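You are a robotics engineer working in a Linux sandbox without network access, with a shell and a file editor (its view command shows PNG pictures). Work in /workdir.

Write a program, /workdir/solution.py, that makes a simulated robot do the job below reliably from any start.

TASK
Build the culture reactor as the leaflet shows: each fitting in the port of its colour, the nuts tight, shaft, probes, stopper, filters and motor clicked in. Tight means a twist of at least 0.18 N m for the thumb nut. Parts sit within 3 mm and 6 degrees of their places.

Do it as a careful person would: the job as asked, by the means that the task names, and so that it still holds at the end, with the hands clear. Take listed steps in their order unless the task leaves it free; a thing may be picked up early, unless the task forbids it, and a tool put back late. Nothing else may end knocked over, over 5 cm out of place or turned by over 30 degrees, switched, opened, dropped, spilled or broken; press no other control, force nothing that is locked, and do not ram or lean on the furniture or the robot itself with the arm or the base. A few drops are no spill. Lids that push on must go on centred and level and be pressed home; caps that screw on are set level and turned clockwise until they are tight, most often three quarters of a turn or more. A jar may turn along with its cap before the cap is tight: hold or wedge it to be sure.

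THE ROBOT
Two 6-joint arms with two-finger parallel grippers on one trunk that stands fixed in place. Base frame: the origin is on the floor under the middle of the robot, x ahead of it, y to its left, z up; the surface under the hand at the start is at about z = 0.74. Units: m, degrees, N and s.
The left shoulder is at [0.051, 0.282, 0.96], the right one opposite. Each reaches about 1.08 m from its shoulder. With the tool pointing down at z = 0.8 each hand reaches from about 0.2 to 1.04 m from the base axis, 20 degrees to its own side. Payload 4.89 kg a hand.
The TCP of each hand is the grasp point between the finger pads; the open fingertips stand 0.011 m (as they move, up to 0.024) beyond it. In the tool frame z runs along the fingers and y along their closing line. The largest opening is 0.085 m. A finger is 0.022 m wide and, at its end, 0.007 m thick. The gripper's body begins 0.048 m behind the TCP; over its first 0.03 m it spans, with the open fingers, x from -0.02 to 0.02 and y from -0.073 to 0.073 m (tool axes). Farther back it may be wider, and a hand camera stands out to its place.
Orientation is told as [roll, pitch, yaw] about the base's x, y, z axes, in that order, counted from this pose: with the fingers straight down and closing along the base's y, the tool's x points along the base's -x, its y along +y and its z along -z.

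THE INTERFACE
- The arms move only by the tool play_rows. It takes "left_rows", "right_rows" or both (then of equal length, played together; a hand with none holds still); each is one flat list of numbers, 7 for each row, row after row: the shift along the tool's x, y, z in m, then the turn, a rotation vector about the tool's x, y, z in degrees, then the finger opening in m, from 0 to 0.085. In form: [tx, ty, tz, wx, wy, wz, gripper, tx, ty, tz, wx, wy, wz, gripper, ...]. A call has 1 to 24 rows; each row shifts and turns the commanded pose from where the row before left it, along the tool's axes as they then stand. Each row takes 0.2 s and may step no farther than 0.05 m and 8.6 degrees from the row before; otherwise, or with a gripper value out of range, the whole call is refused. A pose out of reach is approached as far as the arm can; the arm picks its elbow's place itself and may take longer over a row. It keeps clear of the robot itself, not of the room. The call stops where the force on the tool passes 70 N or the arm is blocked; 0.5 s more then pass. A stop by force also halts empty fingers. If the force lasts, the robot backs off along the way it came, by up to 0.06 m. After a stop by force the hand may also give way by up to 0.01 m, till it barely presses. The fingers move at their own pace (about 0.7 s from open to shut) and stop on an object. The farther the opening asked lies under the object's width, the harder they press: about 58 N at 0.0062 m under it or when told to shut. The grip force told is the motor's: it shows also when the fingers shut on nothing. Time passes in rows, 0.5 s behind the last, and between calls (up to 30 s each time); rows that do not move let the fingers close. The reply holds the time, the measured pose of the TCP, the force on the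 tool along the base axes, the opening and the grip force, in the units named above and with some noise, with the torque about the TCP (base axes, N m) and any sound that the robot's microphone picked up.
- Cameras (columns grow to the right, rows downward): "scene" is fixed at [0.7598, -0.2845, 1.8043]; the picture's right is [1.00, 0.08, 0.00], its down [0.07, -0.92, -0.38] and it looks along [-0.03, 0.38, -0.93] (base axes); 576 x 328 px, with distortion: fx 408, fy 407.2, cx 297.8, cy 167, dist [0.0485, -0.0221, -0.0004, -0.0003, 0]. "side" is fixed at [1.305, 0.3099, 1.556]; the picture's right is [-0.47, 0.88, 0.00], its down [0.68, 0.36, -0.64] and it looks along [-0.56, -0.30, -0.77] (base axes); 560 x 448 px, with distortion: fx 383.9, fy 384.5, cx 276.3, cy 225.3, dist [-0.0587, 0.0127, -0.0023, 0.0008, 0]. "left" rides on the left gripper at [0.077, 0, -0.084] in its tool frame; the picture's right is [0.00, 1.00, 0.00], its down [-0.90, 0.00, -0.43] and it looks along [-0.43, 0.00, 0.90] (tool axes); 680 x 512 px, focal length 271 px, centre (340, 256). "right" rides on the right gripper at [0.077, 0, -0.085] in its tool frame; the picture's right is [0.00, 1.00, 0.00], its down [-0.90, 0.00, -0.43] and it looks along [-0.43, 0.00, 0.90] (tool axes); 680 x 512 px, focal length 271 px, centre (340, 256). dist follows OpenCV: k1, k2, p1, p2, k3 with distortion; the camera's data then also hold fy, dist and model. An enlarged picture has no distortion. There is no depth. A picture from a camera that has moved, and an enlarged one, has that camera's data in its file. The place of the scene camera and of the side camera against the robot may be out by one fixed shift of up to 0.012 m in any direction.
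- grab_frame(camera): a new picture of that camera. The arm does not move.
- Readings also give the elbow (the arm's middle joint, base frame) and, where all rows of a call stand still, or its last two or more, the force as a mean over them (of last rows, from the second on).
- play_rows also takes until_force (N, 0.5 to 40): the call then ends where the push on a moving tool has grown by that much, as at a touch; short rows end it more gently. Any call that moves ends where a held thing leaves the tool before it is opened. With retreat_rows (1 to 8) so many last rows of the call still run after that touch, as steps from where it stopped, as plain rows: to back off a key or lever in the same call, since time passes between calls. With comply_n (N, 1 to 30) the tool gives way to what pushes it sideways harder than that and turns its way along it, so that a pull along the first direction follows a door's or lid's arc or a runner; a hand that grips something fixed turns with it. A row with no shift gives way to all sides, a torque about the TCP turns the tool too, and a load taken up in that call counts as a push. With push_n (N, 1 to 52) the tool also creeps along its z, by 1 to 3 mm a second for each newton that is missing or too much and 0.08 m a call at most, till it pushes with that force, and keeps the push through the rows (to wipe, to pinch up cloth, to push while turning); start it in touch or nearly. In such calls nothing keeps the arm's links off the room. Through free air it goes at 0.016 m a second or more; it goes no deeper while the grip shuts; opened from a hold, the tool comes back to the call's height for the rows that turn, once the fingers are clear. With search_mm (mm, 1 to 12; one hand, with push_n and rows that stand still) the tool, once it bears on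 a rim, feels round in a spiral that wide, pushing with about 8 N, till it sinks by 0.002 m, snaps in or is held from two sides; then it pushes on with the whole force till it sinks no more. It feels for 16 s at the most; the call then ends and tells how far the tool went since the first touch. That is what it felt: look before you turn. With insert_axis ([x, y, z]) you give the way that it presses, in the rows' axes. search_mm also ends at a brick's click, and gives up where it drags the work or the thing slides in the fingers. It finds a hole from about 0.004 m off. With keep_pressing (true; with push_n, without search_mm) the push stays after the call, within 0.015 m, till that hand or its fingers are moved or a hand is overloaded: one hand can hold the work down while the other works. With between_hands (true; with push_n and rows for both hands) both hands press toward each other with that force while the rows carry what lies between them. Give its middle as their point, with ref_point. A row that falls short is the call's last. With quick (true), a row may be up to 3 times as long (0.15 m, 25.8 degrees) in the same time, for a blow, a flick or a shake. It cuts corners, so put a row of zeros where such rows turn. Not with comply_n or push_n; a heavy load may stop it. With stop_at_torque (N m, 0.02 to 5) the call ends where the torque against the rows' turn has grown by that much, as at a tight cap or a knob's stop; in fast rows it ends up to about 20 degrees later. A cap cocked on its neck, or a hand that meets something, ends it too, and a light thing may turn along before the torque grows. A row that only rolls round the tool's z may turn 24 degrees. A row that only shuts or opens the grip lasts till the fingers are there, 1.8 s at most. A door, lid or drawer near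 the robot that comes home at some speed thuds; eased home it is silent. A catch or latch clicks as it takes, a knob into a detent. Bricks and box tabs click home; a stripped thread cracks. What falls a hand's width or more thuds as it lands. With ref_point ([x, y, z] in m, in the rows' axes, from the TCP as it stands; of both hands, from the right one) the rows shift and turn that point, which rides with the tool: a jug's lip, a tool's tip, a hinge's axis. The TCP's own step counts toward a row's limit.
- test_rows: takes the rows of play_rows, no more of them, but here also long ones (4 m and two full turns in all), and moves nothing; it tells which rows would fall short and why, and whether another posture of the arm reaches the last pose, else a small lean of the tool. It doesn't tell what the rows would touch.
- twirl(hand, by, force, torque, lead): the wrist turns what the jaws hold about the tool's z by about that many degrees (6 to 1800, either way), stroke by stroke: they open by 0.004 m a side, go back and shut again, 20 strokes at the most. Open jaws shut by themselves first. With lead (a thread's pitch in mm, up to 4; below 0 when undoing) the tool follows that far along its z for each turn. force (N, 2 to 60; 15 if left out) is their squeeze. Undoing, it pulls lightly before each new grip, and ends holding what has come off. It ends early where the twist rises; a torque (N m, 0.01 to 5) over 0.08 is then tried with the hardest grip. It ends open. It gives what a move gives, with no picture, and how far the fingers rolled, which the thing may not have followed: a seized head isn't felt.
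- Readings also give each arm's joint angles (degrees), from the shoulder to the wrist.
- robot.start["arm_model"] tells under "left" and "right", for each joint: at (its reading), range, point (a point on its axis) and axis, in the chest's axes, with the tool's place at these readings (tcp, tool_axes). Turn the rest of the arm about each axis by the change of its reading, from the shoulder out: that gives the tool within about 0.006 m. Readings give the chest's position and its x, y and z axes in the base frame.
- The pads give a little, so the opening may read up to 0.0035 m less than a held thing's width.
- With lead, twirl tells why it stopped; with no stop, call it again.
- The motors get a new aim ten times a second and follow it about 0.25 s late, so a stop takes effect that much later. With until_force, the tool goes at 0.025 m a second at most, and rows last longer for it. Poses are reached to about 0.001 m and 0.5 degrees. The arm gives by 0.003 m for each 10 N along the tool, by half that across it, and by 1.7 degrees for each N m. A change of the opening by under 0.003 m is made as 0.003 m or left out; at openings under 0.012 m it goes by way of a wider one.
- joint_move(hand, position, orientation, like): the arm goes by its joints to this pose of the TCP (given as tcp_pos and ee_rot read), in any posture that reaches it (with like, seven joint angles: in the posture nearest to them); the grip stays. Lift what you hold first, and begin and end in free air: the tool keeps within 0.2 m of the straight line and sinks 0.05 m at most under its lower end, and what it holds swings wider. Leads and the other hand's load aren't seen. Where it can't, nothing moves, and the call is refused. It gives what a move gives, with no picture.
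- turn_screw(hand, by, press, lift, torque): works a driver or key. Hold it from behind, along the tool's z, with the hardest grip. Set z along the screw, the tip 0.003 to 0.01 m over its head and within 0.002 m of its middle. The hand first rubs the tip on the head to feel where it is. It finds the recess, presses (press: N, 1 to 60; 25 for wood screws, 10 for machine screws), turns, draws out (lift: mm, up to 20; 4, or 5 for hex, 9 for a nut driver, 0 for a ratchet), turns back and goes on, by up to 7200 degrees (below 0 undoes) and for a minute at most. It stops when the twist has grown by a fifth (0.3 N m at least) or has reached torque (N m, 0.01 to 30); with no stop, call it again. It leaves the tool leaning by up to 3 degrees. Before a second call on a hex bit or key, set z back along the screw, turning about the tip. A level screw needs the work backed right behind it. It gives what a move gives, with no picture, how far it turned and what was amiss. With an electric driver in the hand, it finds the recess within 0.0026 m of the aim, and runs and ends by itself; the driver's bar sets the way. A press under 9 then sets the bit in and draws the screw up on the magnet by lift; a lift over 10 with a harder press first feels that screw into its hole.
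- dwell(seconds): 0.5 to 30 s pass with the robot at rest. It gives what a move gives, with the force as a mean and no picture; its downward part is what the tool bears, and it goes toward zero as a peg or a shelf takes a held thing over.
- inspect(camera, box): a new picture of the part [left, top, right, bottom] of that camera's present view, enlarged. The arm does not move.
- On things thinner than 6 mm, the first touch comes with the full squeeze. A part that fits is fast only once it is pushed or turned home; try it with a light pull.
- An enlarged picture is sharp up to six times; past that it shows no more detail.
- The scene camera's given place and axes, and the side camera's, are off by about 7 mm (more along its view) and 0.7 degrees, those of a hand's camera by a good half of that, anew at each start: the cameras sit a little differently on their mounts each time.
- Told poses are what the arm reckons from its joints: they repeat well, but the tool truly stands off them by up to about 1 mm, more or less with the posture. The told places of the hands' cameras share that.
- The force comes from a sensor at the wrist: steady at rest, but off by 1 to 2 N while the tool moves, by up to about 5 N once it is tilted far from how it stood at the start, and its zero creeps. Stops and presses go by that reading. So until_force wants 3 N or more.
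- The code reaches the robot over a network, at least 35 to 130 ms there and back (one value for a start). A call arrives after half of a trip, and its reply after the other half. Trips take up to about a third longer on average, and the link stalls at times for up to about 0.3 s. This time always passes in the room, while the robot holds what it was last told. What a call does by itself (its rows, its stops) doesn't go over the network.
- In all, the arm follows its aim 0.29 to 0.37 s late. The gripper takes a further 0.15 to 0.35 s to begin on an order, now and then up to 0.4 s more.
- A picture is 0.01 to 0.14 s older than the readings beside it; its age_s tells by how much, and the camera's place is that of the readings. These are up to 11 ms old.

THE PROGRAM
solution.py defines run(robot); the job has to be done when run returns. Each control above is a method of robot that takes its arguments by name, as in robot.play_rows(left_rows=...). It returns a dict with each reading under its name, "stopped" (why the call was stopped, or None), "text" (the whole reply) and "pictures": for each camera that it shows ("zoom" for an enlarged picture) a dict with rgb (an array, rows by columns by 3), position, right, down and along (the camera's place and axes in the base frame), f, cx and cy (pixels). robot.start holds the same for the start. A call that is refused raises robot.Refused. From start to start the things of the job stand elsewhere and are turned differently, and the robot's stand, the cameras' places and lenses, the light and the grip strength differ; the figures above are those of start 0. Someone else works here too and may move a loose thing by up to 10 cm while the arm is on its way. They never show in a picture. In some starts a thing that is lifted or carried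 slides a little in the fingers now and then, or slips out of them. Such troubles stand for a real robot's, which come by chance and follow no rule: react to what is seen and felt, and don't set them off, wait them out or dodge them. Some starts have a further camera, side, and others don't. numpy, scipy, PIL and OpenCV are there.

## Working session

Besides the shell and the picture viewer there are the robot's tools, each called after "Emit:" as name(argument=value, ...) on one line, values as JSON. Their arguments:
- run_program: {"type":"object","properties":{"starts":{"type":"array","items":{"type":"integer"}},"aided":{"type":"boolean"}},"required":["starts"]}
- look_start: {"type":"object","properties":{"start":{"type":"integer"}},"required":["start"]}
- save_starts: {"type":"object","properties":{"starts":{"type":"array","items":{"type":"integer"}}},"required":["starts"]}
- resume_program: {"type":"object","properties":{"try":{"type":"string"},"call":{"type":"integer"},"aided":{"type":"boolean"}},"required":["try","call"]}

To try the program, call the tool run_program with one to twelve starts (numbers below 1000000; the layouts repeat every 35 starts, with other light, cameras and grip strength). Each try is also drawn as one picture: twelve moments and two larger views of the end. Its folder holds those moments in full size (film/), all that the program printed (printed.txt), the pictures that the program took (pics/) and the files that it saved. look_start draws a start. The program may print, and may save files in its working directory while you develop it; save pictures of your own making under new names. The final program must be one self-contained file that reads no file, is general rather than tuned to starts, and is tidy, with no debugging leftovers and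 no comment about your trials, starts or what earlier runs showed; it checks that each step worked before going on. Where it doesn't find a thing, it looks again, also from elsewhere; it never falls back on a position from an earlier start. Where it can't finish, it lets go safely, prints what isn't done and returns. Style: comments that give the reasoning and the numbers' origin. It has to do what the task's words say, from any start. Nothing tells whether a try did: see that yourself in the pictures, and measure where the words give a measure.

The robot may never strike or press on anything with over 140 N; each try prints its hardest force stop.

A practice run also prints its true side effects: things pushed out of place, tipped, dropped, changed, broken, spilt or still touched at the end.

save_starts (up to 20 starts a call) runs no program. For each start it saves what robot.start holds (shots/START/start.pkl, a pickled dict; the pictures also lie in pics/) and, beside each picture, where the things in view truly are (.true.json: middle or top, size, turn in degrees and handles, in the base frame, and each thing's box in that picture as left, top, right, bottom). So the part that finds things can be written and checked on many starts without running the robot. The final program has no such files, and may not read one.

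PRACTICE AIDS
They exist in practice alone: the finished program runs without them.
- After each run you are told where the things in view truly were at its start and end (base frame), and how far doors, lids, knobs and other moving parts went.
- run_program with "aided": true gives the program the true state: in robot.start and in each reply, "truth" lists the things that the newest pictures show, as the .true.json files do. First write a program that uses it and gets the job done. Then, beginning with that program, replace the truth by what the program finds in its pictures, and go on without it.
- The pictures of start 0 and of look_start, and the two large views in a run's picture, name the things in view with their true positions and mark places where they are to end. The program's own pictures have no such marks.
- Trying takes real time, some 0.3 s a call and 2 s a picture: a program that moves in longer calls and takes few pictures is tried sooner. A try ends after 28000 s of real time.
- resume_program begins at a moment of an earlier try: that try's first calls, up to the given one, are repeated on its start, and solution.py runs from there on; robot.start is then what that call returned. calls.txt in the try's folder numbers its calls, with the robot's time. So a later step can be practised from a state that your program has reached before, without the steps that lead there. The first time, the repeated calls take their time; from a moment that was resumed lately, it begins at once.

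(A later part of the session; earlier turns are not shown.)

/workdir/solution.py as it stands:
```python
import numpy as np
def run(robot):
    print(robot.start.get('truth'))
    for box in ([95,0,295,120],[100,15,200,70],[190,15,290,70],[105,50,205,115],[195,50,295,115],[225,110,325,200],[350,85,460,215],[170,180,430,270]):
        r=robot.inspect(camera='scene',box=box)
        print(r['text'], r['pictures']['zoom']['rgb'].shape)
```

```bash
mkdir -p /workdir/dev && cd /workdir/dev && cat > lib0.py <<'EOF'
import math, time, json, pickle
import numpy as np, cv2
from scipy.spatial.transform import Rotation as Rot
R0 = np.diag([-1., 1., -1.])
def rx(a): return Rot.from_euler('x', a, degrees=True).as_matrix()
def ry(a): return Rot.from_euler('y', a, degrees=True).as_matrix()
def rz(a): return Rot.from_euler('z', a, degrees=True).as_matrix()
def from_rpy(e): return Rot.from_euler('xyz', e, degrees=True).as_matrix() @ R0
def to_rpy(R): return Rot.from_matrix(R @ R0.T).as_euler('xyz', degrees=True)
def tool(yaw, tilt=0.):
    "camera on the side -(cos yaw, sin yaw); tilt>0 leans fingers toward the camera side (camera on top)"
    return rz(yaw) @ ry(tilt) @ R0
def ik(hand, p, R):
    s = -1 if hand == 'left' else 1
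    W = np.asarray(p) - 0.242 * R[:, 2] - np.array([0.06, -s * 0.42, 0.96])
    d = math.hypot(W[0], W[1])
    if d < 0.14: return None
    az = math.atan2(W[1], W[0]) - math.asin(s * 0.134 / d)
    M = rz(-math.degrees(az)) @ R @ R0
    r = -math.asin(M[1, 2]); pit = math.atan2(M[0, 2], M[2, 2]); y = math.atan2(M[1, 0], M[1, 1])
    x = math.sqrt(d * d - 0.134 ** 2) - 0.1 * math.cos(pit); z = W[2] + 0.1 * math.sin(pit)
    c = (x * x + z * z - 0.425 ** 2 - 0.392 ** 2) / (2 * 0.425 * 0.392)
    if abs(c) > 1: return None
    q4 = math.acos(c); q2 = math.atan2(x, z) - math.atan2(0.392 * math.sin(q4), 0.425 + 0.392 * math.cos(q4))
    return np.degrees([s * az, q2, 0, q4, q2 + q4 - pit, math.pi / 2 - s * r, -s * y])
class Arm:
    def __init__(self, robot, hand):
        self.robot, self.hand = robot, hand
        self.take(robot.start); self.grip = min(0.085, self.opening)
    def take(self, r):
        h = self.hand; self.r = r
        self.p = np.array(r[h + '_tcp_pos']); self.R = from_rpy(r[h + '_ee_rot'])
        self.f = np.array(r[h + '_wrist_force']); self.tq = np.array(r[h + '_wrist_torque']); self.opening = r[h + '_opening']; self.q = np.array(r[h + '_joint angles'])
        return r
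    def rows(self, rows, **kw):
        r = self.robot.play_rows(**{self.hand + '_rows': [float(x) for x in np.ravel(rows)]}, **kw)
        return self.take(r)
    def move(self, p=None, R=None, grip=None, step=0.045, turn=8., **kw):
        p = self.p if p is None else np.asarray(p, float); R = self.R if R is None else R
        if grip is not None: self.grip = grip
        w = Rot.from_matrix(self.R.T @ R).as_rotvec()
        n = max(1, math.ceil(np.linalg.norm(p - self.p) / step), math.ceil(np.degrees(np.linalg.norm(w)) / turn))
        rows = []; Rc = self.R; dp = (p - self.p) / n; dR = Rot.from_rotvec(w / n).as_matrix()
        for i in range(n):
            rows.append([*(Rc.T @ dp), *np.degrees(w / n), self.grip]); Rc = Rc @ dR
        for i in range(0, n, 24):
            r = self.rows(rows[i:i + 24], **kw)
            if r['stopped']: break
        return r
    def jmove(self, p, R):
        q = ik(self.hand, p, R)
        return self.take(self.robot.joint_move(hand=self.hand, position=[float(x) for x in p], orientation=[float(x) for x in to_rpy(R)], like=[float(x) for x in q]))
    def show(self, tag=''):
        r = self.r
        print(tag, 't', r['t'], 'p', self.p, 'rpy', r[self.hand + '_ee_rot'], 'F', self.f, 'T', self.tq, 'o', self.opening, 'gf', r[self.hand + '_gripper_force'], 'stop', r['stopped'], {k: v for k, v in r.items() if not k.startswith(('left_', 'right_', 'chest', 'pictures', 'text', 'truth', 'stopped', 'arm_model')) and k != 't'})
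    def zoom(self, P, k=4):
        pic = self.cam
        Pc = self.R.T @ (np.asarray(P) - self.p) - np.array([0.077, 0, -0.084])
        u = 340 + 270.8 * Pc[1] / (Pc @ [-.43, 0, .903]); v = 256 + 270.8 * (Pc @ [-.903, 0, -.43]) / (Pc @ [-.43, 0, .903])
        w, h = 340 / k, 256 / k
        u = min(max(u, w), 680 - w); v = min(max(v, h), 512 - h)
        return self.robot.inspect(camera=self.hand, box=[int(u - w), int(v - h), int(u + w), int(v + h)])
    cam = None
def truth(r, name):
    return [t for t in r['truth'] if t['name'] == name]
EOF
cat > e1.py <<'EOF'
def run(robot):
    L = Arm(robot, 'left')
    print(ik('left', L.p, L.R), L.q)
    t=time.time()
    r = L.move(L.p + [0, -0.05, 0]); print(r['text']); print(list(r), list(r['pictures']), time.time()-t)
    print([t['name'] for t in r.get('truth', [])])
    L.move(L.p + [0.0, 0.0, 0.03]); L.show()
    t=time.time()
    for i in range(3): L.rows([0,0,0,0,0,0,0.085]); L.show()
    print(time.time()-t)
    t=time.time(); r = L.jmove([0.62, 0.087, 0.96], tool(0)); L.show('jm'); print(r['text'], time.time()-t)
    t=time.time(); r = robot.grab_frame(camera='left'); print(r['text'], list(r), time.time()-t)
    t=time.time(); r = L.zoom([0.712, 0.087, 0.82], 2.5); print(r['text'], list(r), time.time()-t, {k:v for k,v in r['pictures']['zoom'].items() if k!='rgb'})
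    L.move(grip=0.0); L.show()
    L.move(grip=0.0); L.show()
    r = robot.grab_frame(camera='left')
    r = robot.inspect(camera='side', box=[200,100,400,260])
    import os; print(os.getcwd(), os.listdir('.'), os.path.exists('/workdir/dev'))
EOF
cat lib0.py e1.py > ../solution.py
```

```text
(no output)
```

Emit:
run_program(starts=[0], aided=true)

```text
start 0: the program ran to its end; ended at 9 s after 12 calls; force stops 0; side effects: none; picture: runs/004_start0/film.png
truly, at the start (base frame, m): reactor base middle [0.712, 0.087, 0.806], turned -1.0 degrees; steel impeller middle [0.74, -0.07, 0.75], turned -89.0 degrees; spacer sleeve middle [0.83, 0.215, 0.75], turned 26.0 degrees; plastic impeller middle [0.528, 0.193, 0.75], turned 4.0 degrees; drive coupling middle [0.512, -0.107, 0.749], turned 177.0 degrees; head plate middle [1.033, 0.065, 0.752], turned -116.0 degrees; air pipe middle [0.467, -0.042, 0.804], turned -173.0 degrees; vent condenser middle [0.507, 0.011, 0.787], turned -173.0 degrees; stirrer shaft middle [0.422, -0.048, 0.804], turned -173.0 degrees; thumb nut middle [0.648, 0.232, 0.749], turned -79.0 degrees; thumb nut middle [0.911, 0.295, 0.749], turned -115.0 degrees; thumb nut middle [0.744, 0.214, 0.749], turned 106.0 degrees; acidity probe middle [0.461, 0.005, 0.799], turned -173.0 degrees; oxygen probe middle [0.513, -0.036, 0.799], turned -173.0 degrees; temperature probe middle [0.415, -0.001, 0.794], turned -173.0 degrees; blanking stopper middle [0.28, -0.067, 0.749], turned -132.0 degrees
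truly, at the end (base frame, m): reactor base middle [0.712, 0.087, 0.806], turned -1.0 degrees; steel impeller middle [0.74, -0.07, 0.75], turned -89.0 degrees; spacer sleeve middle [0.83, 0.215, 0.75], turned 26.0 degrees; plastic impeller middle [0.528, 0.193, 0.75], turned 4.0 degrees; drive coupling middle [0.512, -0.107, 0.749], turned 177.0 degrees; head plate middle [1.033, 0.065, 0.752], turned -116.0 degrees; air pipe middle [0.467, -0.042, 0.804], turned -173.0 degrees; vent condenser middle [0.507, 0.011, 0.787], turned -173.0 degrees; stirrer shaft middle [0.422, -0.048, 0.804], turned -173.0 degrees; thumb nut middle [0.648, 0.232, 0.749], turned -79.0 degrees; thumb nut middle [0.911, 0.295, 0.749], turned -115.0 degrees; thumb nut middle [0.744, 0.214, 0.749], turned 106.0 degrees; acidity probe middle [0.461, 0.005, 0.799], turned -173.0 degrees; oxygen probe middle [0.513, -0.036, 0.799], turned -173.0 degrees; temperature probe middle [0.415, -0.001, 0.794], turned -173.0 degrees; blanking stopper middle [0.28, -0.067, 0.749], turned -132.0 degrees
 1.0613] rpy [0.0, -0.1, -0.1] F [0.2 0.4 0. ] T [-0.06  0.01  0.01] o 0.0851 gf 0.1 stop None {"left joints allow a turn about the tool's z of": [180.0, -160.0]}
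 t 3.0 p [0.6363 0.1963 1.0611] rpy [0.0, 0.0, -0.1] F [ 0.2  0.4 -0.4] T [-0.06  0.02  0.01] o 0.0851 gf 0.0 stop None {"left joints allow a turn about the tool's z of": [180.0, -160.0]}
 t 3.9 p [0.6363 0.1963 1.0611] rpy [0.0, 0.0, -0.1] F [ 0.5  0.4 -0.6] T [-0.06  0.05  0.01] o 0.0851 gf 0.0 stop None {"left joints allow a turn about the tool's z of": [180.0, -160.0]}
 t 4.8 p [0.6363 0.1963 1.0611] rpy [0.0, 0.0, -0.1] F [ 0.   0.4 -0.4] T [-0.05 -0.01  0.01] o 0.0851 gf 0.2 stop None {"left joints allow a turn about the tool's z of": [180.0, -160.0]}
1.544914722442627
jm t 6.0 p [0.6203 0.0865 0.9596] rpy [0.1, 0.1, -0.1] F [0.4 0.1 0.1] T [-0.01  0.04  0.  ] o 0.0851 gf 0.1 stop None {}
t: 6.0
left_tcp_pos: [0.6203, 0.0865, 0.9596]
left_ee_rot: [0.1, 0.1, -0.1]
left_wrist_force: [0.4, 0.1, 0.1]
left_wrist_torque: [-0.01, 0.04, 0.0]
left_opening: 0.0851
left_gripper_force: 0.1
left_joint angles: [18.9, 24.2, 0.0, 87.6, 111.7, 90.1, 18.9]
left_elbow: [0.223, 0.357, 1.3481]
right_tcp_pos: [0.671, -0.3205, 1.0719]
right_ee_rot: [0.0, 0.0, -0.1]
right_wrist_force: [0.1, -0.1, -0.1]
right_wrist_torque: [0.01, 0.03, -0.02]
right_opening: 0.0851
right_gripper_force: 0.0
right_joint angles: [-3.3, 15.8, 0.0, 82.2, 98.0, 90.0, -3.2]
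right_elbow: [0.1761, -0.4199, 1.3691]
chest position: [0.0001, -0.0001, 0.9602]
chest axes: [[1.0, -0.0001, 0.0], [0.0001, 1.0, 0.0001], [0.0, -0.0001, 1.0]] 0.7198245525360107
taken ['stopped', 'text', 'taken', 'truth', 'pictures'] 0.8173046112060547
2.50 times; it has an f, cx and cy of its own ['stopped', 'text', '2.50 times; it has an f, cx and cy of its own', 'truth', 'pictures'] 0.5669305324554443 {'position': array([0.5427, 0.0873, 1.0446]), 'right': array([0.001 , 1.    , 0.0031]), 'down': array([ 0.9026, -0.0023,  0.4304]), 'along': array([ 0.4304,  0.0023, -0.9026]), 'f': 676.2, 'cx': 340.0, 'cy': 117.4, 'age_s': 0.022}
 t 8.3 p [0.6196 0.0873 0.9599] rpy [0.0, 0.0, -0.1] F [0.3 0.2 0. ] T [-0.03  0.04  0.  ] o 0.0 gf 46.0 stop None {"left joints allow a turn about the tool's z of": [190.0, -150.0]}
 t 9.3 p [0.6196 0.0873 0.9599] rpy [0.0, 0.0, -0.1] F [ 0.5  0.1 -0.1] T [-0.01  0.05  0.  ] o 0.0 gf 47.0 stop None {"left joints allow a turn about the tool's z of": [190.0, -150.0]}
/workdir/runs/004_start0 ['.link', 'solution.py', 'printed.txt', 'pics'] True
```

```bash
cd /workdir; head -c 1800 runs/004_start0/printed.txt; ls runs/004_start0/pics; cat > dev/mont.py <<'EOF'
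import sys,cv2,numpy as np
def mont(ims,cols,w=None,out='/workdir/tmp/a.png',labels=None):
    ims=[cv2.imread(i) if isinstance(i,str) else i for i in ims]
    w=w or ims[0].shape[1]; h=int(ims[0].shape[0]*w/ims[0].shape[1])
    o=[]
    for k,i in enumerate(ims):
        s=min(w/i.shape[1],h/i.shape[0]); j=cv2.resize(i,(int(i.shape[1]*s),int(i.shape[0]*s)),interpolation=cv2.INTER_AREA if s<1 else cv2.INTER_CUBIC)
        c=np.zeros((h,w,3),np.uint8); c[:j.shape[0],:j.shape[1]]=j
        if labels: cv2.putText(c,str(labels[k]),(4,16),0,0.5,(0,255,255),1,cv2.LINE_AA)
        o.append(c)
    while len(o)%cols: o.append(np.zeros((h,w,3),np.uint8))
    cv2.imwrite(out,np.vstack([np.hstack(o[r:r+cols]) for r in range(0,len(o),cols)]))
if __name__=='__main__':
    fs=sys.argv[3:]
    mont(fs,int(sys.argv[1]),int(sys.argv[2]),labels=[f.split('/')[-1][:-4] for f in fs])
EOF
python3 dev/mont.py 2 680 $(ls runs/004_start0/pics/*.png | tail -4)
```

```text
[  3.953133    14.75033945   0.          89.74134541 104.49168485
  90.           3.853133  ] [  3.9  14.7   0.   89.8 104.6  90.    3.9]
t: 1.1
left_tcp_pos: [0.6367, 0.1955, 1.0312]
left_ee_rot: [0.1, 0.0, -0.1]
left_wrist_force: [0.6, 0.3, -0.6]
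left_wrist_torque: [-0.05, 0.09, 0.0]
left_opening: 0.0851
left_gripper_force: 0.0
left_joint angles: [8.8, 16.9, 0.0, 86.9, 103.8, 90.1, 8.7]
left_elbow: [0.1811, 0.3941, 1.3671]
right_tcp_pos: [0.6708, -0.3208, 1.072]
right_ee_rot: [0.0, 0.0, 0.0]
right_wrist_force: [0.0, -0.3, -0.4]
right_wrist_torque: [0.05, -0.02, 0.0]
right_opening: 0.0851
right_gripper_force: 0.0
right_joint angles: [-3.3, 15.8, 0.0, 82.2, 98.0, 90.0, -3.3]
right_elbow: [0.1761, -0.4199, 1.3691]
left joints allow a turn about the tool's z of: [180.0, -160.0]
chest position: [0.0001, -0.0, 0.9602]
chest axes: [[1.0, 0.0, 0.0], [0.0, 1.0, 0.0001], [0.0, -0.0001, 1.0]]
['stopped', 'text', 't', 'left_tcp_pos', 'left_ee_rot', 'left_wrist_force', 'left_wrist_torque', 'left_opening', 'left_gripper_force', 'left_joint angles', 'left_elbow', 'right_tcp_pos', 'right_ee_rot', 'right_wrist_force', 'right_wrist_torque', 'right_opening', 'right_gripper_force', 'right_joint angles', 'right_elbow', "left joints allow a turn about the tool's z of", 'chest position', 'chest axes', 'truth', 'pictures'] [] 0.6707456111907959
['reactor base', 'steel impeller', 'spacer sleeve', 'plastic impeller', 'drive coupling', 'head plate', 'air pipe', 'vent condenser', 'stirrer shaft', 'thumb nut', 'thumb nut', 'thumb nut', 'acidity probe', 'oxygen probe', 'temperature probe', 'blanking stopper']
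 t 2.1 p [0.6362 0.1963 1.0613] rpy [0.0, -0.1, -0.1] F [0.2 0.4 0. ] T [-0.06  0.01  0.01] o 0.0851 gf 0.1 stop None {"left joints allow a turn about the tool's z of": [180.0, -160.0]}
 t 3.000_left.json
000_left.png
000_right.json
000_right.png
000_scene.json
000_scene.png
000_side.json
000_side.png
008_left.json
008_left.png
009_zoom.json
009_zoom.png
012_left.json
012_left.png
013_zoom.json
013_zoom.png
```

View /workdir/tmp/a.png

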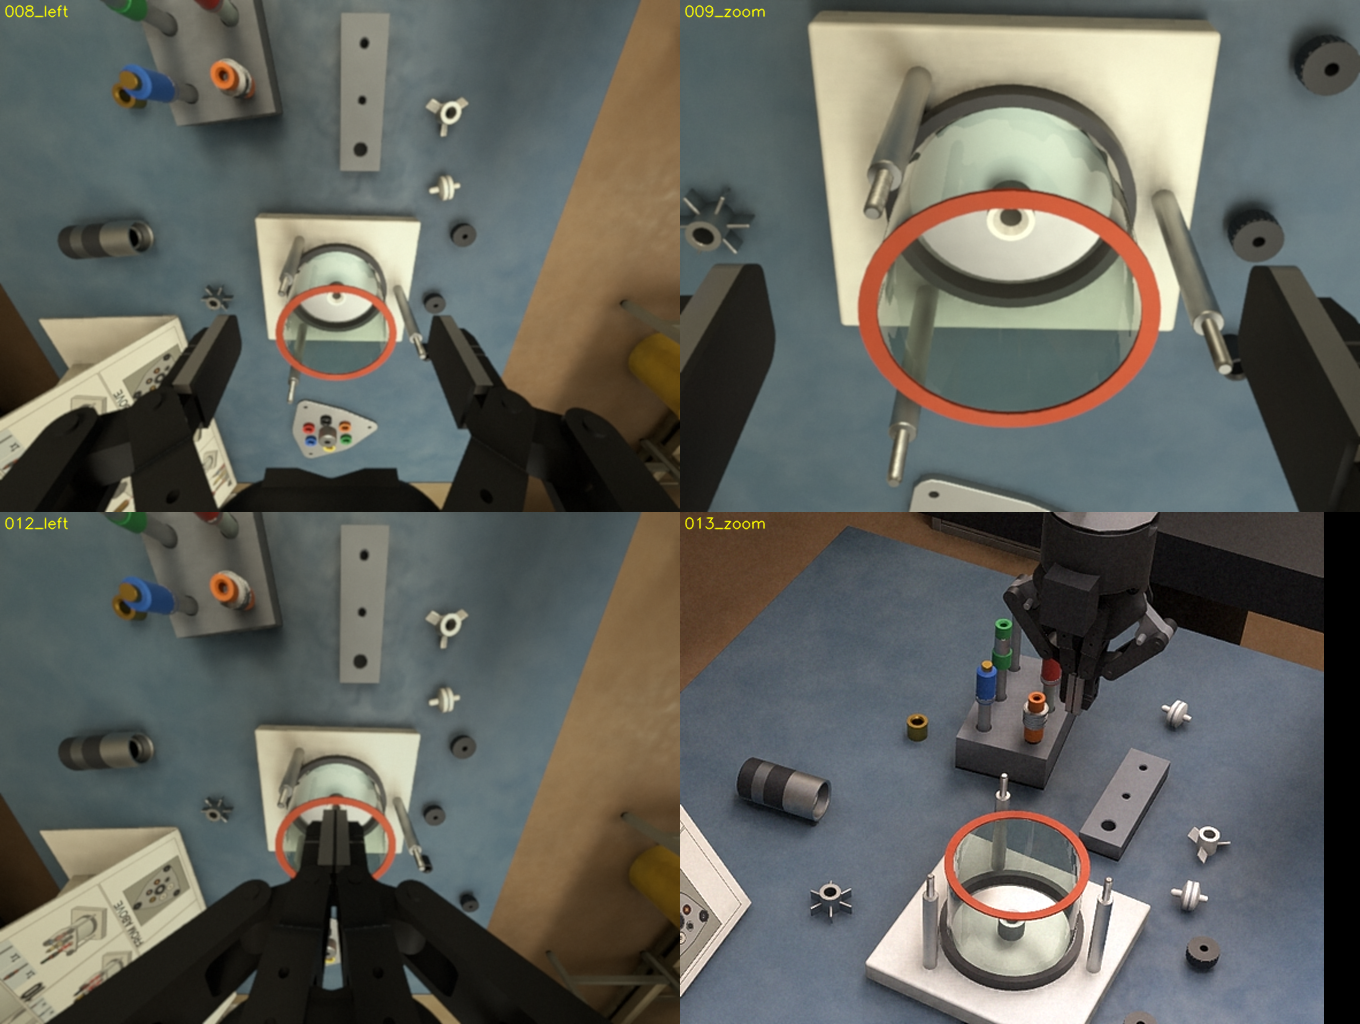

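```bash
cd /workdir/dev && cat > e2.py <<'EOF'
import sys; sys.path.insert(0,'/workdir/dev')
from lib0 import *
def backproj(pic, u, v, z):
    d = pic['along'] + pic['right'] * (u - pic['cx']) / pic['f'] + pic['down'] * (v - pic['cy']) / pic['f']
    return pic['position'] + d * (z - pic['position'][2]) / d[2]
def run(robot):
    L = Arm(robot, 'left'); log = []
    def shot(name, P, k):
        r = L.zoom(P, k); log.append(dict(name=name, P=P, p=L.p.copy(), R=L.R.copy(), pic=r['pictures']['zoom']))
    def look(name, P, yaw, h, back, k):
        R = tool(yaw); d = np.array([math.cos(math.radians(yaw)), math.sin(math.radians(yaw)), 0])
        p = np.array(P) + d * (0.077 - back) + [0, 0, h - 0.084]
        if np.linalg.norm((p - L.p)[:2]) > 0.09 and min(L.p[2], p[2]) < 0.93:
            L.move([L.p[0], L.p[1], max(0.93, L.p[2])]); L.move([p[0], p[1], max(0.93, p[2])], R)
        L.move(p, R); L.move(); shot(name, P, k)
    C = [0.712, 0.087, 0.85]
    for yaw, h, back in ((0, .16, 0), (0, .3, 0.05), (-90, .16, 0.0), (-160, .16, 0), (-160, .28, 0.04), (-60, .2, -0.03), (90, .16, 0), (120, .25, 0.03), (0, .14, .13)):
        look('ring', C, yaw, h, back, h * 9)
    T = lambda n: truth(robot.start, n)[0]['centre']
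    look('bearing', [0.712, 0.087, 0.78], 0, .21, 0.0, 6)
    look('bearing', [0.712, 0.087, 0.78], 0, .21, 0.06, 6)
    look('stud', [0.676, 0.025, 0.86], 0, .13, 0.12, 5)
    look('stud', [0.676, 0.025, 0.86], 0, .13, 0.0, 6)
    look('nut', T('thumb nut'), -20, .13, 0.0, 5)
    look('nut', T('thumb nut'), -20, .11, 0.16, 6)
    look('plastic', T('plastic impeller'), -20, .13, 0.0, 4)
    look('plastic', T('plastic impeller'), -20, .11, 0.14, 5)
    look('filter', [0.595, 0.205, 0.752], -20, .13, 0.0, 4)
    look('sleeve', T('spacer sleeve'), -90, .13, 0.0, 6)
    look('sleeve', T('spacer sleeve'), -90, .11, 0.13, 6)
    look('steel', T('steel impeller'), 0, .16, 0.0, 5)
    look('steel', T('steel impeller'), 0, .16, 0.14, 6)
    look('motor', [0.645, -0.135, 0.758], 0, .16, 0.0, 2.5)
    look('motor', [0.645, -0.135, 0.758], -90, .13, 0.12, 3.5)
    look('coupling', T('drive coupling'), 90, .17, 0.0, 6)
    look('coupling', T('drive coupling'), 90, .13, 0.15, 6)
    look('stopper', T('blanking stopper'), 0, .13, 0.0, 4)
    look('holder', [0.52, 0.11, 0.76], 0, .2, 0.0, 2)
    look('rack', [0.465, -0.02, 0.8], 0, .22, 0.0, 1.7)
    look('rack', [0.465, -0.02, 0.8], -80, .13, 0.2, 2)
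    look('rack', [0.465, -0.02, 0.8], 100, .13, 0.2, 2)
    look('plate', [1.033, 0.065, 0.75], 0, .25, 0.25, 3.2)
    look('plate', [1.033, 0.065, 0.75], -150, .25, -0.05 - 0.12, 2.5)
    pickle.dump(log, open('/workdir/tmp/survey.pkl', 'wb'))
    # is the base loose?
    L.move([0.7, 0.1, 0.95], tool(0))
    L.move([0.676, 0.025, 0.95], tool(60), grip=0.04)
    L.move([0.676, 0.025, 0.845]); L.show('at stud')
    L.move(grip=0.0); L.show('grip')
    for i in range(3):
        L.move(L.p + [-0.01, 0.0, 0], step=0.004); L.show('pull')
    L.move(); L.show('zero'); L.move(); L.show('zero')
    L.move(L.p + [0, 0.0, 0.004], step=0.004); L.show('up')
    L.move(); L.show('zero')
    L.move(L.p + [0, 0.0, 0.004], step=0.004); L.show('up')
    L.move(L.p + [0, 0.0, -0.008], step=0.004); L.show('down')
    L.move(L.p + [0.01, 0.07, 0], step=0.005); L.show('pull')
    L.move(grip=0.04); L.move(L.p + [0, 0, 0.1])
EOF
cp e2.py ../solution.py
```

```text
(no output)
```

Emit:
run_program(starts=[0], aided=true)

```text
start 0: the program ran to its end; ended at 192 s after 161 calls; force stops 3, the hardest at 78 N; side effects: none; picture: runs/005_start0/film.png
truly, at the start (base frame, m): reactor base middle [0.712, 0.087, 0.806], turned -1.0 degrees; steel impeller middle [0.74, -0.07, 0.75], turned -89.0 degrees; spacer sleeve middle [0.83, 0.215, 0.75], turned 26.0 degrees; plastic impeller middle [0.528, 0.193, 0.75], turned 4.0 degrees; drive coupling middle [0.512, -0.107, 0.749], turned 177.0 degrees; head plate middle [1.033, 0.065, 0.752], turned -116.0 degrees; air pipe middle [0.467, -0.042, 0.804], turned -173.0 degrees; vent condenser middle [0.507, 0.011, 0.787], turned -173.0 degrees; stirrer shaft middle [0.422, -0.048, 0.804], turned -173.0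 degrees; thumb nut middle [0.648, 0.232, 0.749], turned -79.0 degrees; thumb nut middle [0.911, 0.295, 0.749], turned -115.0 degrees; thumb nut middle [0.744, 0.214, 0.749], turned 106.0 degrees; acidity probe middle [0.461, 0.005, 0.799], turned -173.0 degrees; oxygen probe middle [0.513, -0.036, 0.799], turned -173.0 degrees; temperature probe middle [0.415, -0.001, 0.794], turned -173.0 degrees; blanking stopper middle [0.28, -0.067, 0.749], turned -132.0 degrees
truly, at the end (base frame, m): reactor base middle [0.725, 0.13, 0.806], turned -16.0 degrees; steel impeller middle [0.74, -0.07, 0.75], turned -89.0 degrees; spacer sleeve middle [0.83, 0.215, 0.75], turned 26.0 degrees; plastic impeller middle [0.528, 0.193, 0.75], turned 4.0 degrees; drive coupling middle [0.512, -0.107, 0.749], turned 177.0 degrees; head plate middle [1.033, 0.065, 0.752], turned -116.0 degrees; air pipe middle [0.467, -0.042, 0.804], turned -174.0 degrees; vent condenser middle [0.507, 0.011, 0.787], turned -173.0 degrees; stirrer shaft middle [0.422, -0.048, 0.804], turned -173.0 degrees; thumb nut middle [0.648, 0.233, 0.749], turned -76.0 degrees; thumb nut middle [0.911, 0.295, 0.749], turned -115.0 degrees; thumb nut middle [0.749, 0.23, 0.749], turned 118.0 degrees; acidity probe middle [0.461, 0.005, 0.799], turned -173.0 degrees; oxygen probe middle [0.513, -0.036, 0.799], turned -173.0 degrees; temperature probe middle [0.415, -0.001, 0.794], turned -173.0 degrees; blanking stopper middle [0.28, -0.067, 0.749], turned -132.0 degrees
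 0.0, 59.8] F [ 0.5  0.4 -0.2] T [-0.05  0.06  0.  ] o 0.0 gf 46.5 stop None {"left joints allow a turn about the tool's z of": [250.0, -90.0], 'stops so far': '3, the hardest at 78 N'}
pull t 175.7 p [0.6665 0.0244 0.8889] rpy [0.2, 0.0, 59.8] F [0.6 0.2 0.2] T [-0.01  0.07  0.  ] o 0.0 gf 46.9 stop None {"left joints allow a turn about the tool's z of": [250.0, -90.0], 'stops so far': '3, the hardest at 78 N'}
pull t 177.0 p [0.6565 0.0248 0.8888] rpy [0.2, 0.0, 59.8] F [ 0.6 -0.1 -0.3] T [0.02 0.07 0.  ] o 0.0 gf 46.2 stop None {"left joints allow a turn about the tool's z of": [250.0, -90.0], 'stops so far': '3, the hardest at 78 N'}
pull t 178.3 p [0.6464 0.024  0.8888] rpy [0.2, 0.0, 59.8] F [0.4 0.4 0. ] T [-0.05  0.03  0.  ] o 0.0 gf 46.4 stop None {"left joints allow a turn about the tool's z of": [250.0, -90.0], 'stops so far': '3, the hardest at 78 N'}
zero t 179.3 p [0.6464 0.0241 0.8886] rpy [0.2, 0.0, 59.8] F [ 0.3  1.  -0.1] T [-0.12  0.02  0.  ] o 0.0 gf 46.4 stop None {"left joints allow a turn about the tool's z of": [250.0, -90.0], 'stops so far': '3, the hardest at 78 N'}
zero t 180.2 p [0.6464 0.0241 0.8886] rpy [0.2, 0.0, 59.8] F [0.8 0.9 0.1] T [-0.11  0.09 -0.01] o 0.0 gf 46.3 stop None {"left joints allow a turn about the tool's z of": [250.0, -90.0], 'stops so far': '3, the hardest at 78 N'}
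up t 181.3 p [0.6465 0.0242 0.8932] rpy [0.2, 0.0, 59.8] F [-0.3  0.6  0.1] T [-0.07 -0.07  0.  ] o 0.0 gf 46.0 stop None {"left joints allow a turn about the tool's z of": [250.0, -90.0], 'stops so far': '3, the hardest at 78 N'}
zero t 182.3 p [0.6465 0.0242 0.8934] rpy [0.2, 0.0, 59.8] F [0.  0.2 0.2] T [-0.02 -0.04 -0.01] o 0.0 gf 46.4 stop None {"left joints allow a turn about the tool's z of": [250.0, -90.0], 'stops so far': '3, the hardest at 78 N'}
up t 183.4 p [0.6465 0.0244 0.8971] rpy [0.2, 0.0, 59.8] F [-0.1  0.4  0.9] T [-0.05 -0.03  0.  ] o 0.0 gf 46.7 stop None {"left joints allow a turn about the tool's z of": [250.0, -90.0], 'stops so far': '3, the hardest at 78 N'}
down t 184.7 p [0.6459 0.024  0.8888] rpy [0.2, 0.0, 59.8] F [-0.1  0.8  0.5] T [-0.1  -0.04  0.  ] o 0.0 gf 46.6 stop None {"left joints allow a turn about the tool's z of": [250.0, -90.0], 'stops so far': '3, the hardest at 78 N'}
pull t 188.4 p [0.6523 0.0912 0.8899] rpy [0.3, 0.7, 59.8] F [ -8.9 -10.8   3.6] T [-0.21  0.17  0.06] o 0.0 gf 46.6 stop None {"left joints allow a turn about the tool's z of": [250.0, -90.0], 'stops so far': '3, the hardest at 78 N'}
```

```bash
cd /workdir; head -3 runs/005_start0/printed.txt | cut -c1-420; grep -n -i "stop" runs/005_start0/calls.txt | head; sed -n 1,4p runs/005_start0/calls.txt; python3 -c "
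import pickle,sys,numpy as np
sys.path.insert(0,'dev')
from mont import mont
log=pickle.load(open('tmp/survey.pkl','rb'))
ims=[l['pic']['rgb'][:,:,::-1] for l in log]; lab=[f\"{i} {l['name']}\" for i,l in enumerate(log)]
mont(ims[9:21],4,480,'tmp/a.png',lab[9:21]); mont(ims[21:],4,480,'tmp/b.png',lab[21:])
for i,l in enumerate(log): print(i,l['name'],l['p'],end='; ')
"
```

```text
at stud t 172.8 p [0.6764 0.0243 0.889 ] rpy [0.3, 0.0, 59.8] F [ 0.5 -0.3  1.2] T [0.   0.05 0.01] o 0.04 gf 0.1 stop stopped in row 3 (left hand): the force on the tool passed its limit at 70 N (the readings are from after the stop); the commanded pose is now the measured one {"left joints allow a turn about the tool's z of": [250.0, -90.0], 'stops so far': '3, the hardest at 78 N'}
grip t 174.4 p [0.6764 0.0244 0.889 ] rpy [0.2, 0.0, 59.8] F [ 0.5  0.4 -0.2] T [-0.05  0.06  0.  ] o 0.0 gf 46.5 stop None {"left joints allow a turn about the tool's z of": [250.0, -90.0], 'stops so far': '3, the hardest at 78 N'}
pull t 175.7 p [0.6665 0.0244 0.8889] rpy [0.2, 0.0, 59.8] F [0.6 0.2 0.2] T [-0.01  0.07  0.  ] o 0.0 gf 46.9 stop None {"left joints allow a turn about the tool's z of": [250.0, -90.0], 'stops so far': '3, the hardest at 78 N'}
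1 1.6 s play_rows
2 3.7 s play_rows
3 4.6 s play_rows
4 5.5 s play_rows
0 ring [0.7891 0.0877 0.9263]; 1 ring [0.739  0.0868 1.0657]; 2 ring [0.7126 0.0098 0.9267]; 3 ring [0.6394 0.061  0.9254]; 4 ring [0.6775 0.0738 1.0457]; 5 ring [ 0.7645 -0.0055  0.9661]; 6 ring [0.7117 0.1636 0.9255]; 7 ring [0.689  0.1286 1.0162]; 8 ring [0.6594 0.0863 0.9059]; 9 bearing [0.7892 0.0876 0.9059]; 10 bearing [0.729  0.0862 0.9055]; 11 stud [0.6329 0.0257 0.9062]; 12 stud [0.7527 0.0257 0.9052]; 13 nut [0.7197 0.2045 0.8833]; 14 nut [0.5685 0.2609 0.7752]; 15 plastic [0.6006 0.167  0.7963]; 16 plastic [0.4687 0.2138 0.7761]; 17 filter [0.6678 0.1791 0.7987]; 18 sleeve [0.8315 0.1382 0.7963]; 19 sleeve [0.8301 0.2675 0.7757]; 20 steel [ 0.8189 -0.0701  0.8266]; 21 steel [ 0.6763 -0.07    0.826 ]; 22 motor [ 0.7219 -0.1355  0.8337]; 23 motor [ 0.6456 -0.092   0.8039]; 24 coupling [ 0.5087 -0.0314  0.8728]; 25 coupling [ 0.5123 -0.18    0.7946]; 26 stopper [ 0.3564 -0.0661  0.7944]; 27 holder [0.597  0.1098 0.8764]; 28 rack [ 0.542  -0.0195  0.9363]; 29 rack [0.4435 0.101  0.8461]; 30 rack [ 0.4751 -0.0824  0.9294]; 31 plate [ 0.4766 -0.0834  0.9294]; 32 plate [ 0.8194 -0.0584  0.9168]; 
```

View /workdir/tmp/a.png

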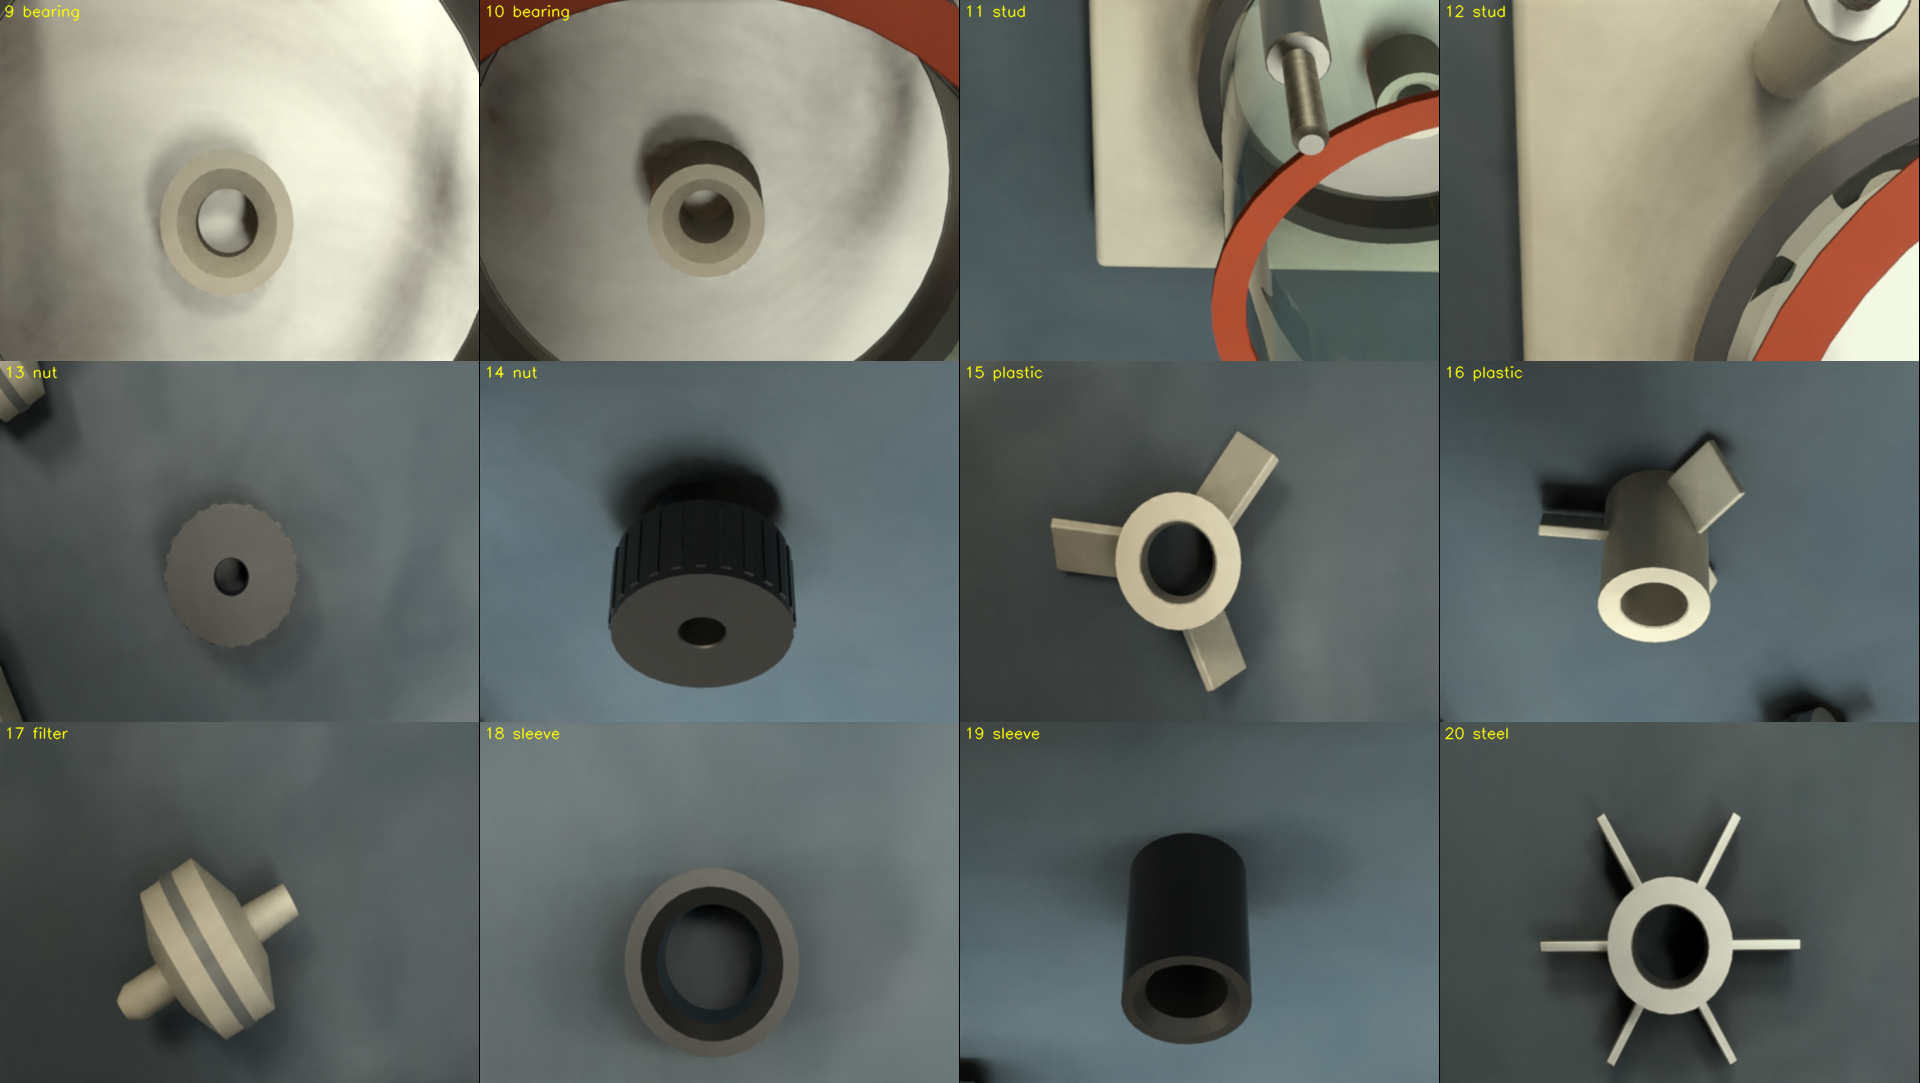

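View /workdir/tmp/b.png

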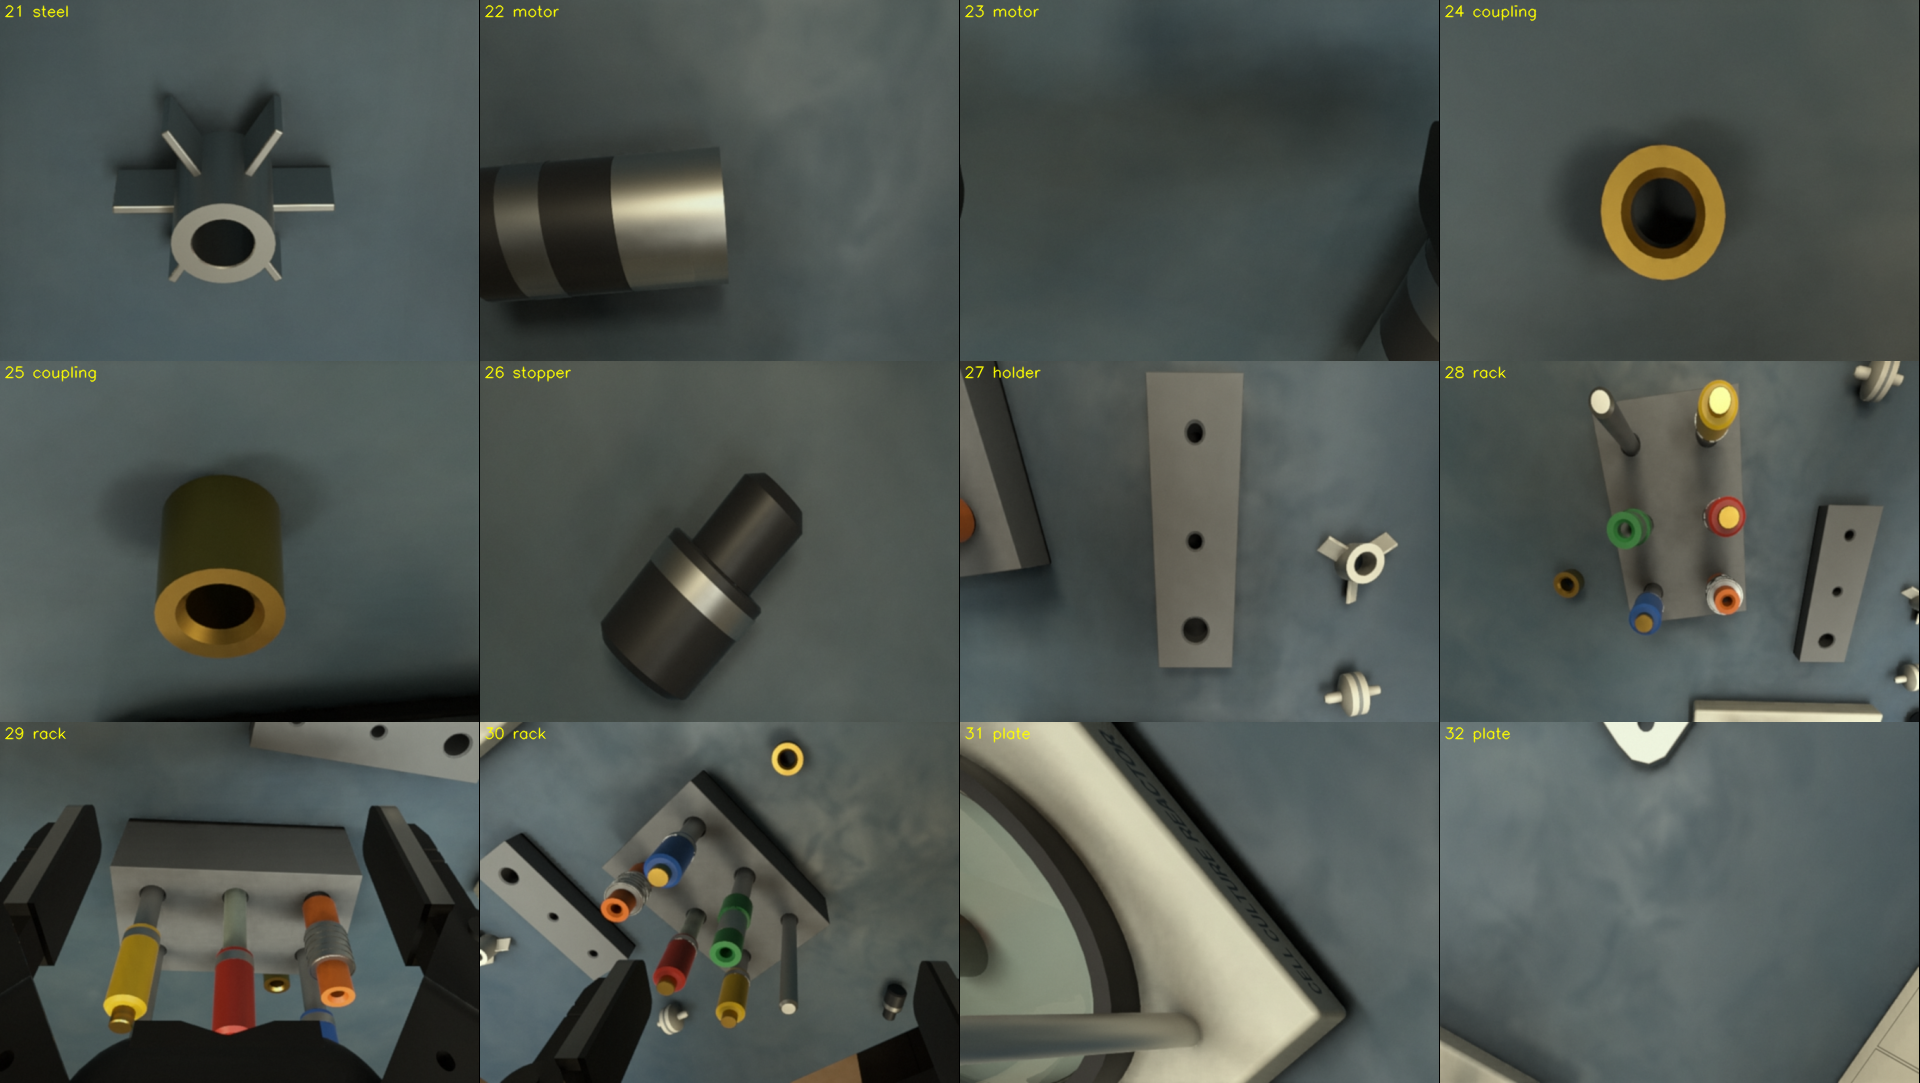

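```bash
cd /workdir/dev && cat > vis0.py <<'EOF'
import numpy as np, cv2, math
from scipy.spatial.transform import Rotation as Rot
from scipy.optimize import least_squares
from scipy import ndimage as ndi
class View:
    def __init__(s, pic, cal=np.zeros(6)):
        s.rgb = pic['rgb']; s.f, s.cx, s.cy = pic['f'], pic['cx'], pic['cy']
        M = np.stack([pic['right'], pic['down'], pic['along']], 1); u, _, vt = np.linalg.svd(M)
        s.R0, s.p0 = u @ vt, np.array(pic['position']); s.set(cal)
    def set(s, cal):
        s.R = s.R0 @ Rot.from_rotvec(cal[3:]).as_matrix(); s.p = s.p0 + s.R0 @ cal[:3]; return s
    def proj(s, P):
        Q = (np.asarray(P) - s.p) @ s.R
        return Q[..., :2] / Q[..., 2:] * s.f + [s.cx, s.cy]
    def back(s, uv, z):
        uv = np.asarray(uv, float); d = np.concatenate([(uv - [s.cx, s.cy]) / s.f, np.ones(uv.shape[:-1] + (1,))], -1) @ s.R.T
        return s.p + d * ((z - s.p[2]) / d[..., 2:])
    def warp(s, O, ex, ey, nx, ny):
        X, Y = np.meshgrid(np.arange(nx) - nx / 2, np.arange(ny) - ny / 2)
        uv = s.proj(np.asarray(O) + X[..., None] * ex + Y[..., None] * ey).astype(np.float32)
        return cv2.remap(s.rgb, uv[..., 0], uv[..., 1], cv2.INTER_CUBIC)
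def circ(c, r, a):
    return np.stack([c[0] + r * np.cos(a), c[1] + r * np.sin(a), c[2] + 0 * a], -1)
def edges(img, uv, n, reach, sign=0):
    t = np.arange(-reach, reach + .01, .5)
    P = (uv[:, None] + t[None, :, None] * n[:, None]).astype(np.float32)
    S = cv2.remap(img, P[..., 0], P[..., 1], cv2.INTER_LINEAR, borderMode=cv2.BORDER_REPLICATE)
    g = ndi.gaussian_filter1d(S, 2, axis=1, order=1)
    g = np.abs(g) if sign == 0 else g * sign
    k = np.clip(g.argmax(1), 1, len(t) - 2); i = np.arange(len(k))
    a, b, c = g[i, k - 1], g[i, k], g[i, k + 1]
    off = t[k] + .5 * np.clip(.5 * (a - c) / np.minimum(a - 2 * b + c, -1e-9), -1, 1)
    ok = (uv[:, 0] > reach) & (uv[:, 0] < img.shape[1] - reach) & (uv[:, 1] > reach) & (uv[:, 1] < img.shape[0] - reach) & (k > 1) & (k < len(t) - 2)
    return uv + off[:, None] * n, b * ok
EOF
cat > c1.py <<'EOF'
import pickle; from vis0 import *
log = pickle.load(open('/workdir/tmp/survey.pkl', 'rb'))
V = [View(l['pic']) for l in log]
def orange(v):
    f = cv2.GaussianBlur(v.rgb.astype(np.float32), (0, 0), .8); return f[..., 0] - f[..., 1]
def gray(v): return cv2.GaussianBlur(v.rgb.astype(np.float32).mean(2), (0, 0), .8)
A = np.linspace(0, 2 * np.pi, 90, endpoint=False)
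# x: cal6, ring x y z ro ri ; then per small part x y r
small = {'nut': ([13, 14], .758, .0033), 'plastic': ([15, 16], .759, .0085), 'sleeve': ([18], .76, .0085), 'steel': ([20, 21], .759, .0085), 'coupling': ([24], .758, .0095)}
x = [0] * 6 + [.714, .087, .847, .052, .046]
for n, (ids, z, r) in small.items():
    x += list(log[ids[0]]['P'][:2]) + [r]
x = np.array(x, float)
def items(x):
    o = []
    for i in range(9):
        o += [(i, x[6:9], x[9], orange, -1), (i, x[6:9], x[10], orange, 1)]
    for k, (n, (ids, z, r)) in enumerate(small.items()):
        for i in ids: o.append((i, [*x[11 + 3 * k:13 + 3 * k], z], x[13 + 3 * k], gray, 1 if n == 'nut' else -1))
    return o
for it, reach in enumerate([40, 40, 25, 15, 8, 5, 4]):
    obs = []
    for i, c, r, ch, sg in items(x):
        v = V[i].set(x[:6]); uv = v.proj(circ(c, r, A)); t = v.proj(circ(c, r, A + .01)) - uv; n = t[:, ::-1] * [1, -1]; n /= np.linalg.norm(n, axis=1)[:, None]
        n *= np.sign(((v.proj(circ(c, r + .001, A)) - uv) * n).sum(1))[:, None]
        e, w = edges(ch(v), uv, n, reach, sg); obs.append((e, n, (w > .4 * np.percentile(w, 70)) * (i < 9 or it > 1)))
    def res(x):
        return np.concatenate([((V[i].set(x[:6]).proj(circ(c, r, A)) - e) * n).sum(1) * w for (i, c, r, _, _), (e, n, w) in zip(items(x), obs)] + [x[:3] / .005, x[3:6] / .01])
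    s = least_squares(res, x, loss='cauchy', f_scale=max(1, reach / 8), x_scale=.001); x = s.x
print(np.round(x[:3] * 1e3, 2), np.round(np.degrees(x[3:6]), 3), np.round(x[6:], 5))
rr = s.fun[:-6].reshape(-1, 90); print(np.round(np.median(np.abs(rr), 1), 2)); print(np.round(rr.mean(1), 2))
np.save('/workdir/tmp/cal0.npy', x[:6])
EOF
python3 c1.py
```

```text
[  1.76   0.92 -13.85] [ 0.051  0.341 -0.375] [ 7.1289000e-01  8.7260000e-02  8.6354000e-01  5.5940000e-02
  4.8790000e-02 -5.4628485e+02  5.3815169e+02  6.0340835e+02
  6.1103346e+02  6.4827009e+02  6.7156936e+02  6.8486080e+02
  7.1282043e+02  7.2849099e+02  7.4164978e+02  7.4290657e+02
  2.3465006e+02 -5.8807403e+02 -8.2344060e+02  7.3736914e+02]
[0.19 0.13 0.46 0.56 0.34 0.25 0.49 0.38 0.44 0.51 0.18 0.12 0.44 0.17
 0.24 0.16 0.56 0.52 0.   0.   0.   0.   0.   0.   0.   0.  ]
[-0.1  -0.13 -0.01 -0.15 -0.1   0.07  0.1   0.13  0.12  0.09 -0.09 -0.04
 -0.1   0.02  0.17 -0.11 -0.17  0.34  0.    0.    0.    0.    0.    0.
  0.    0.  ]
```

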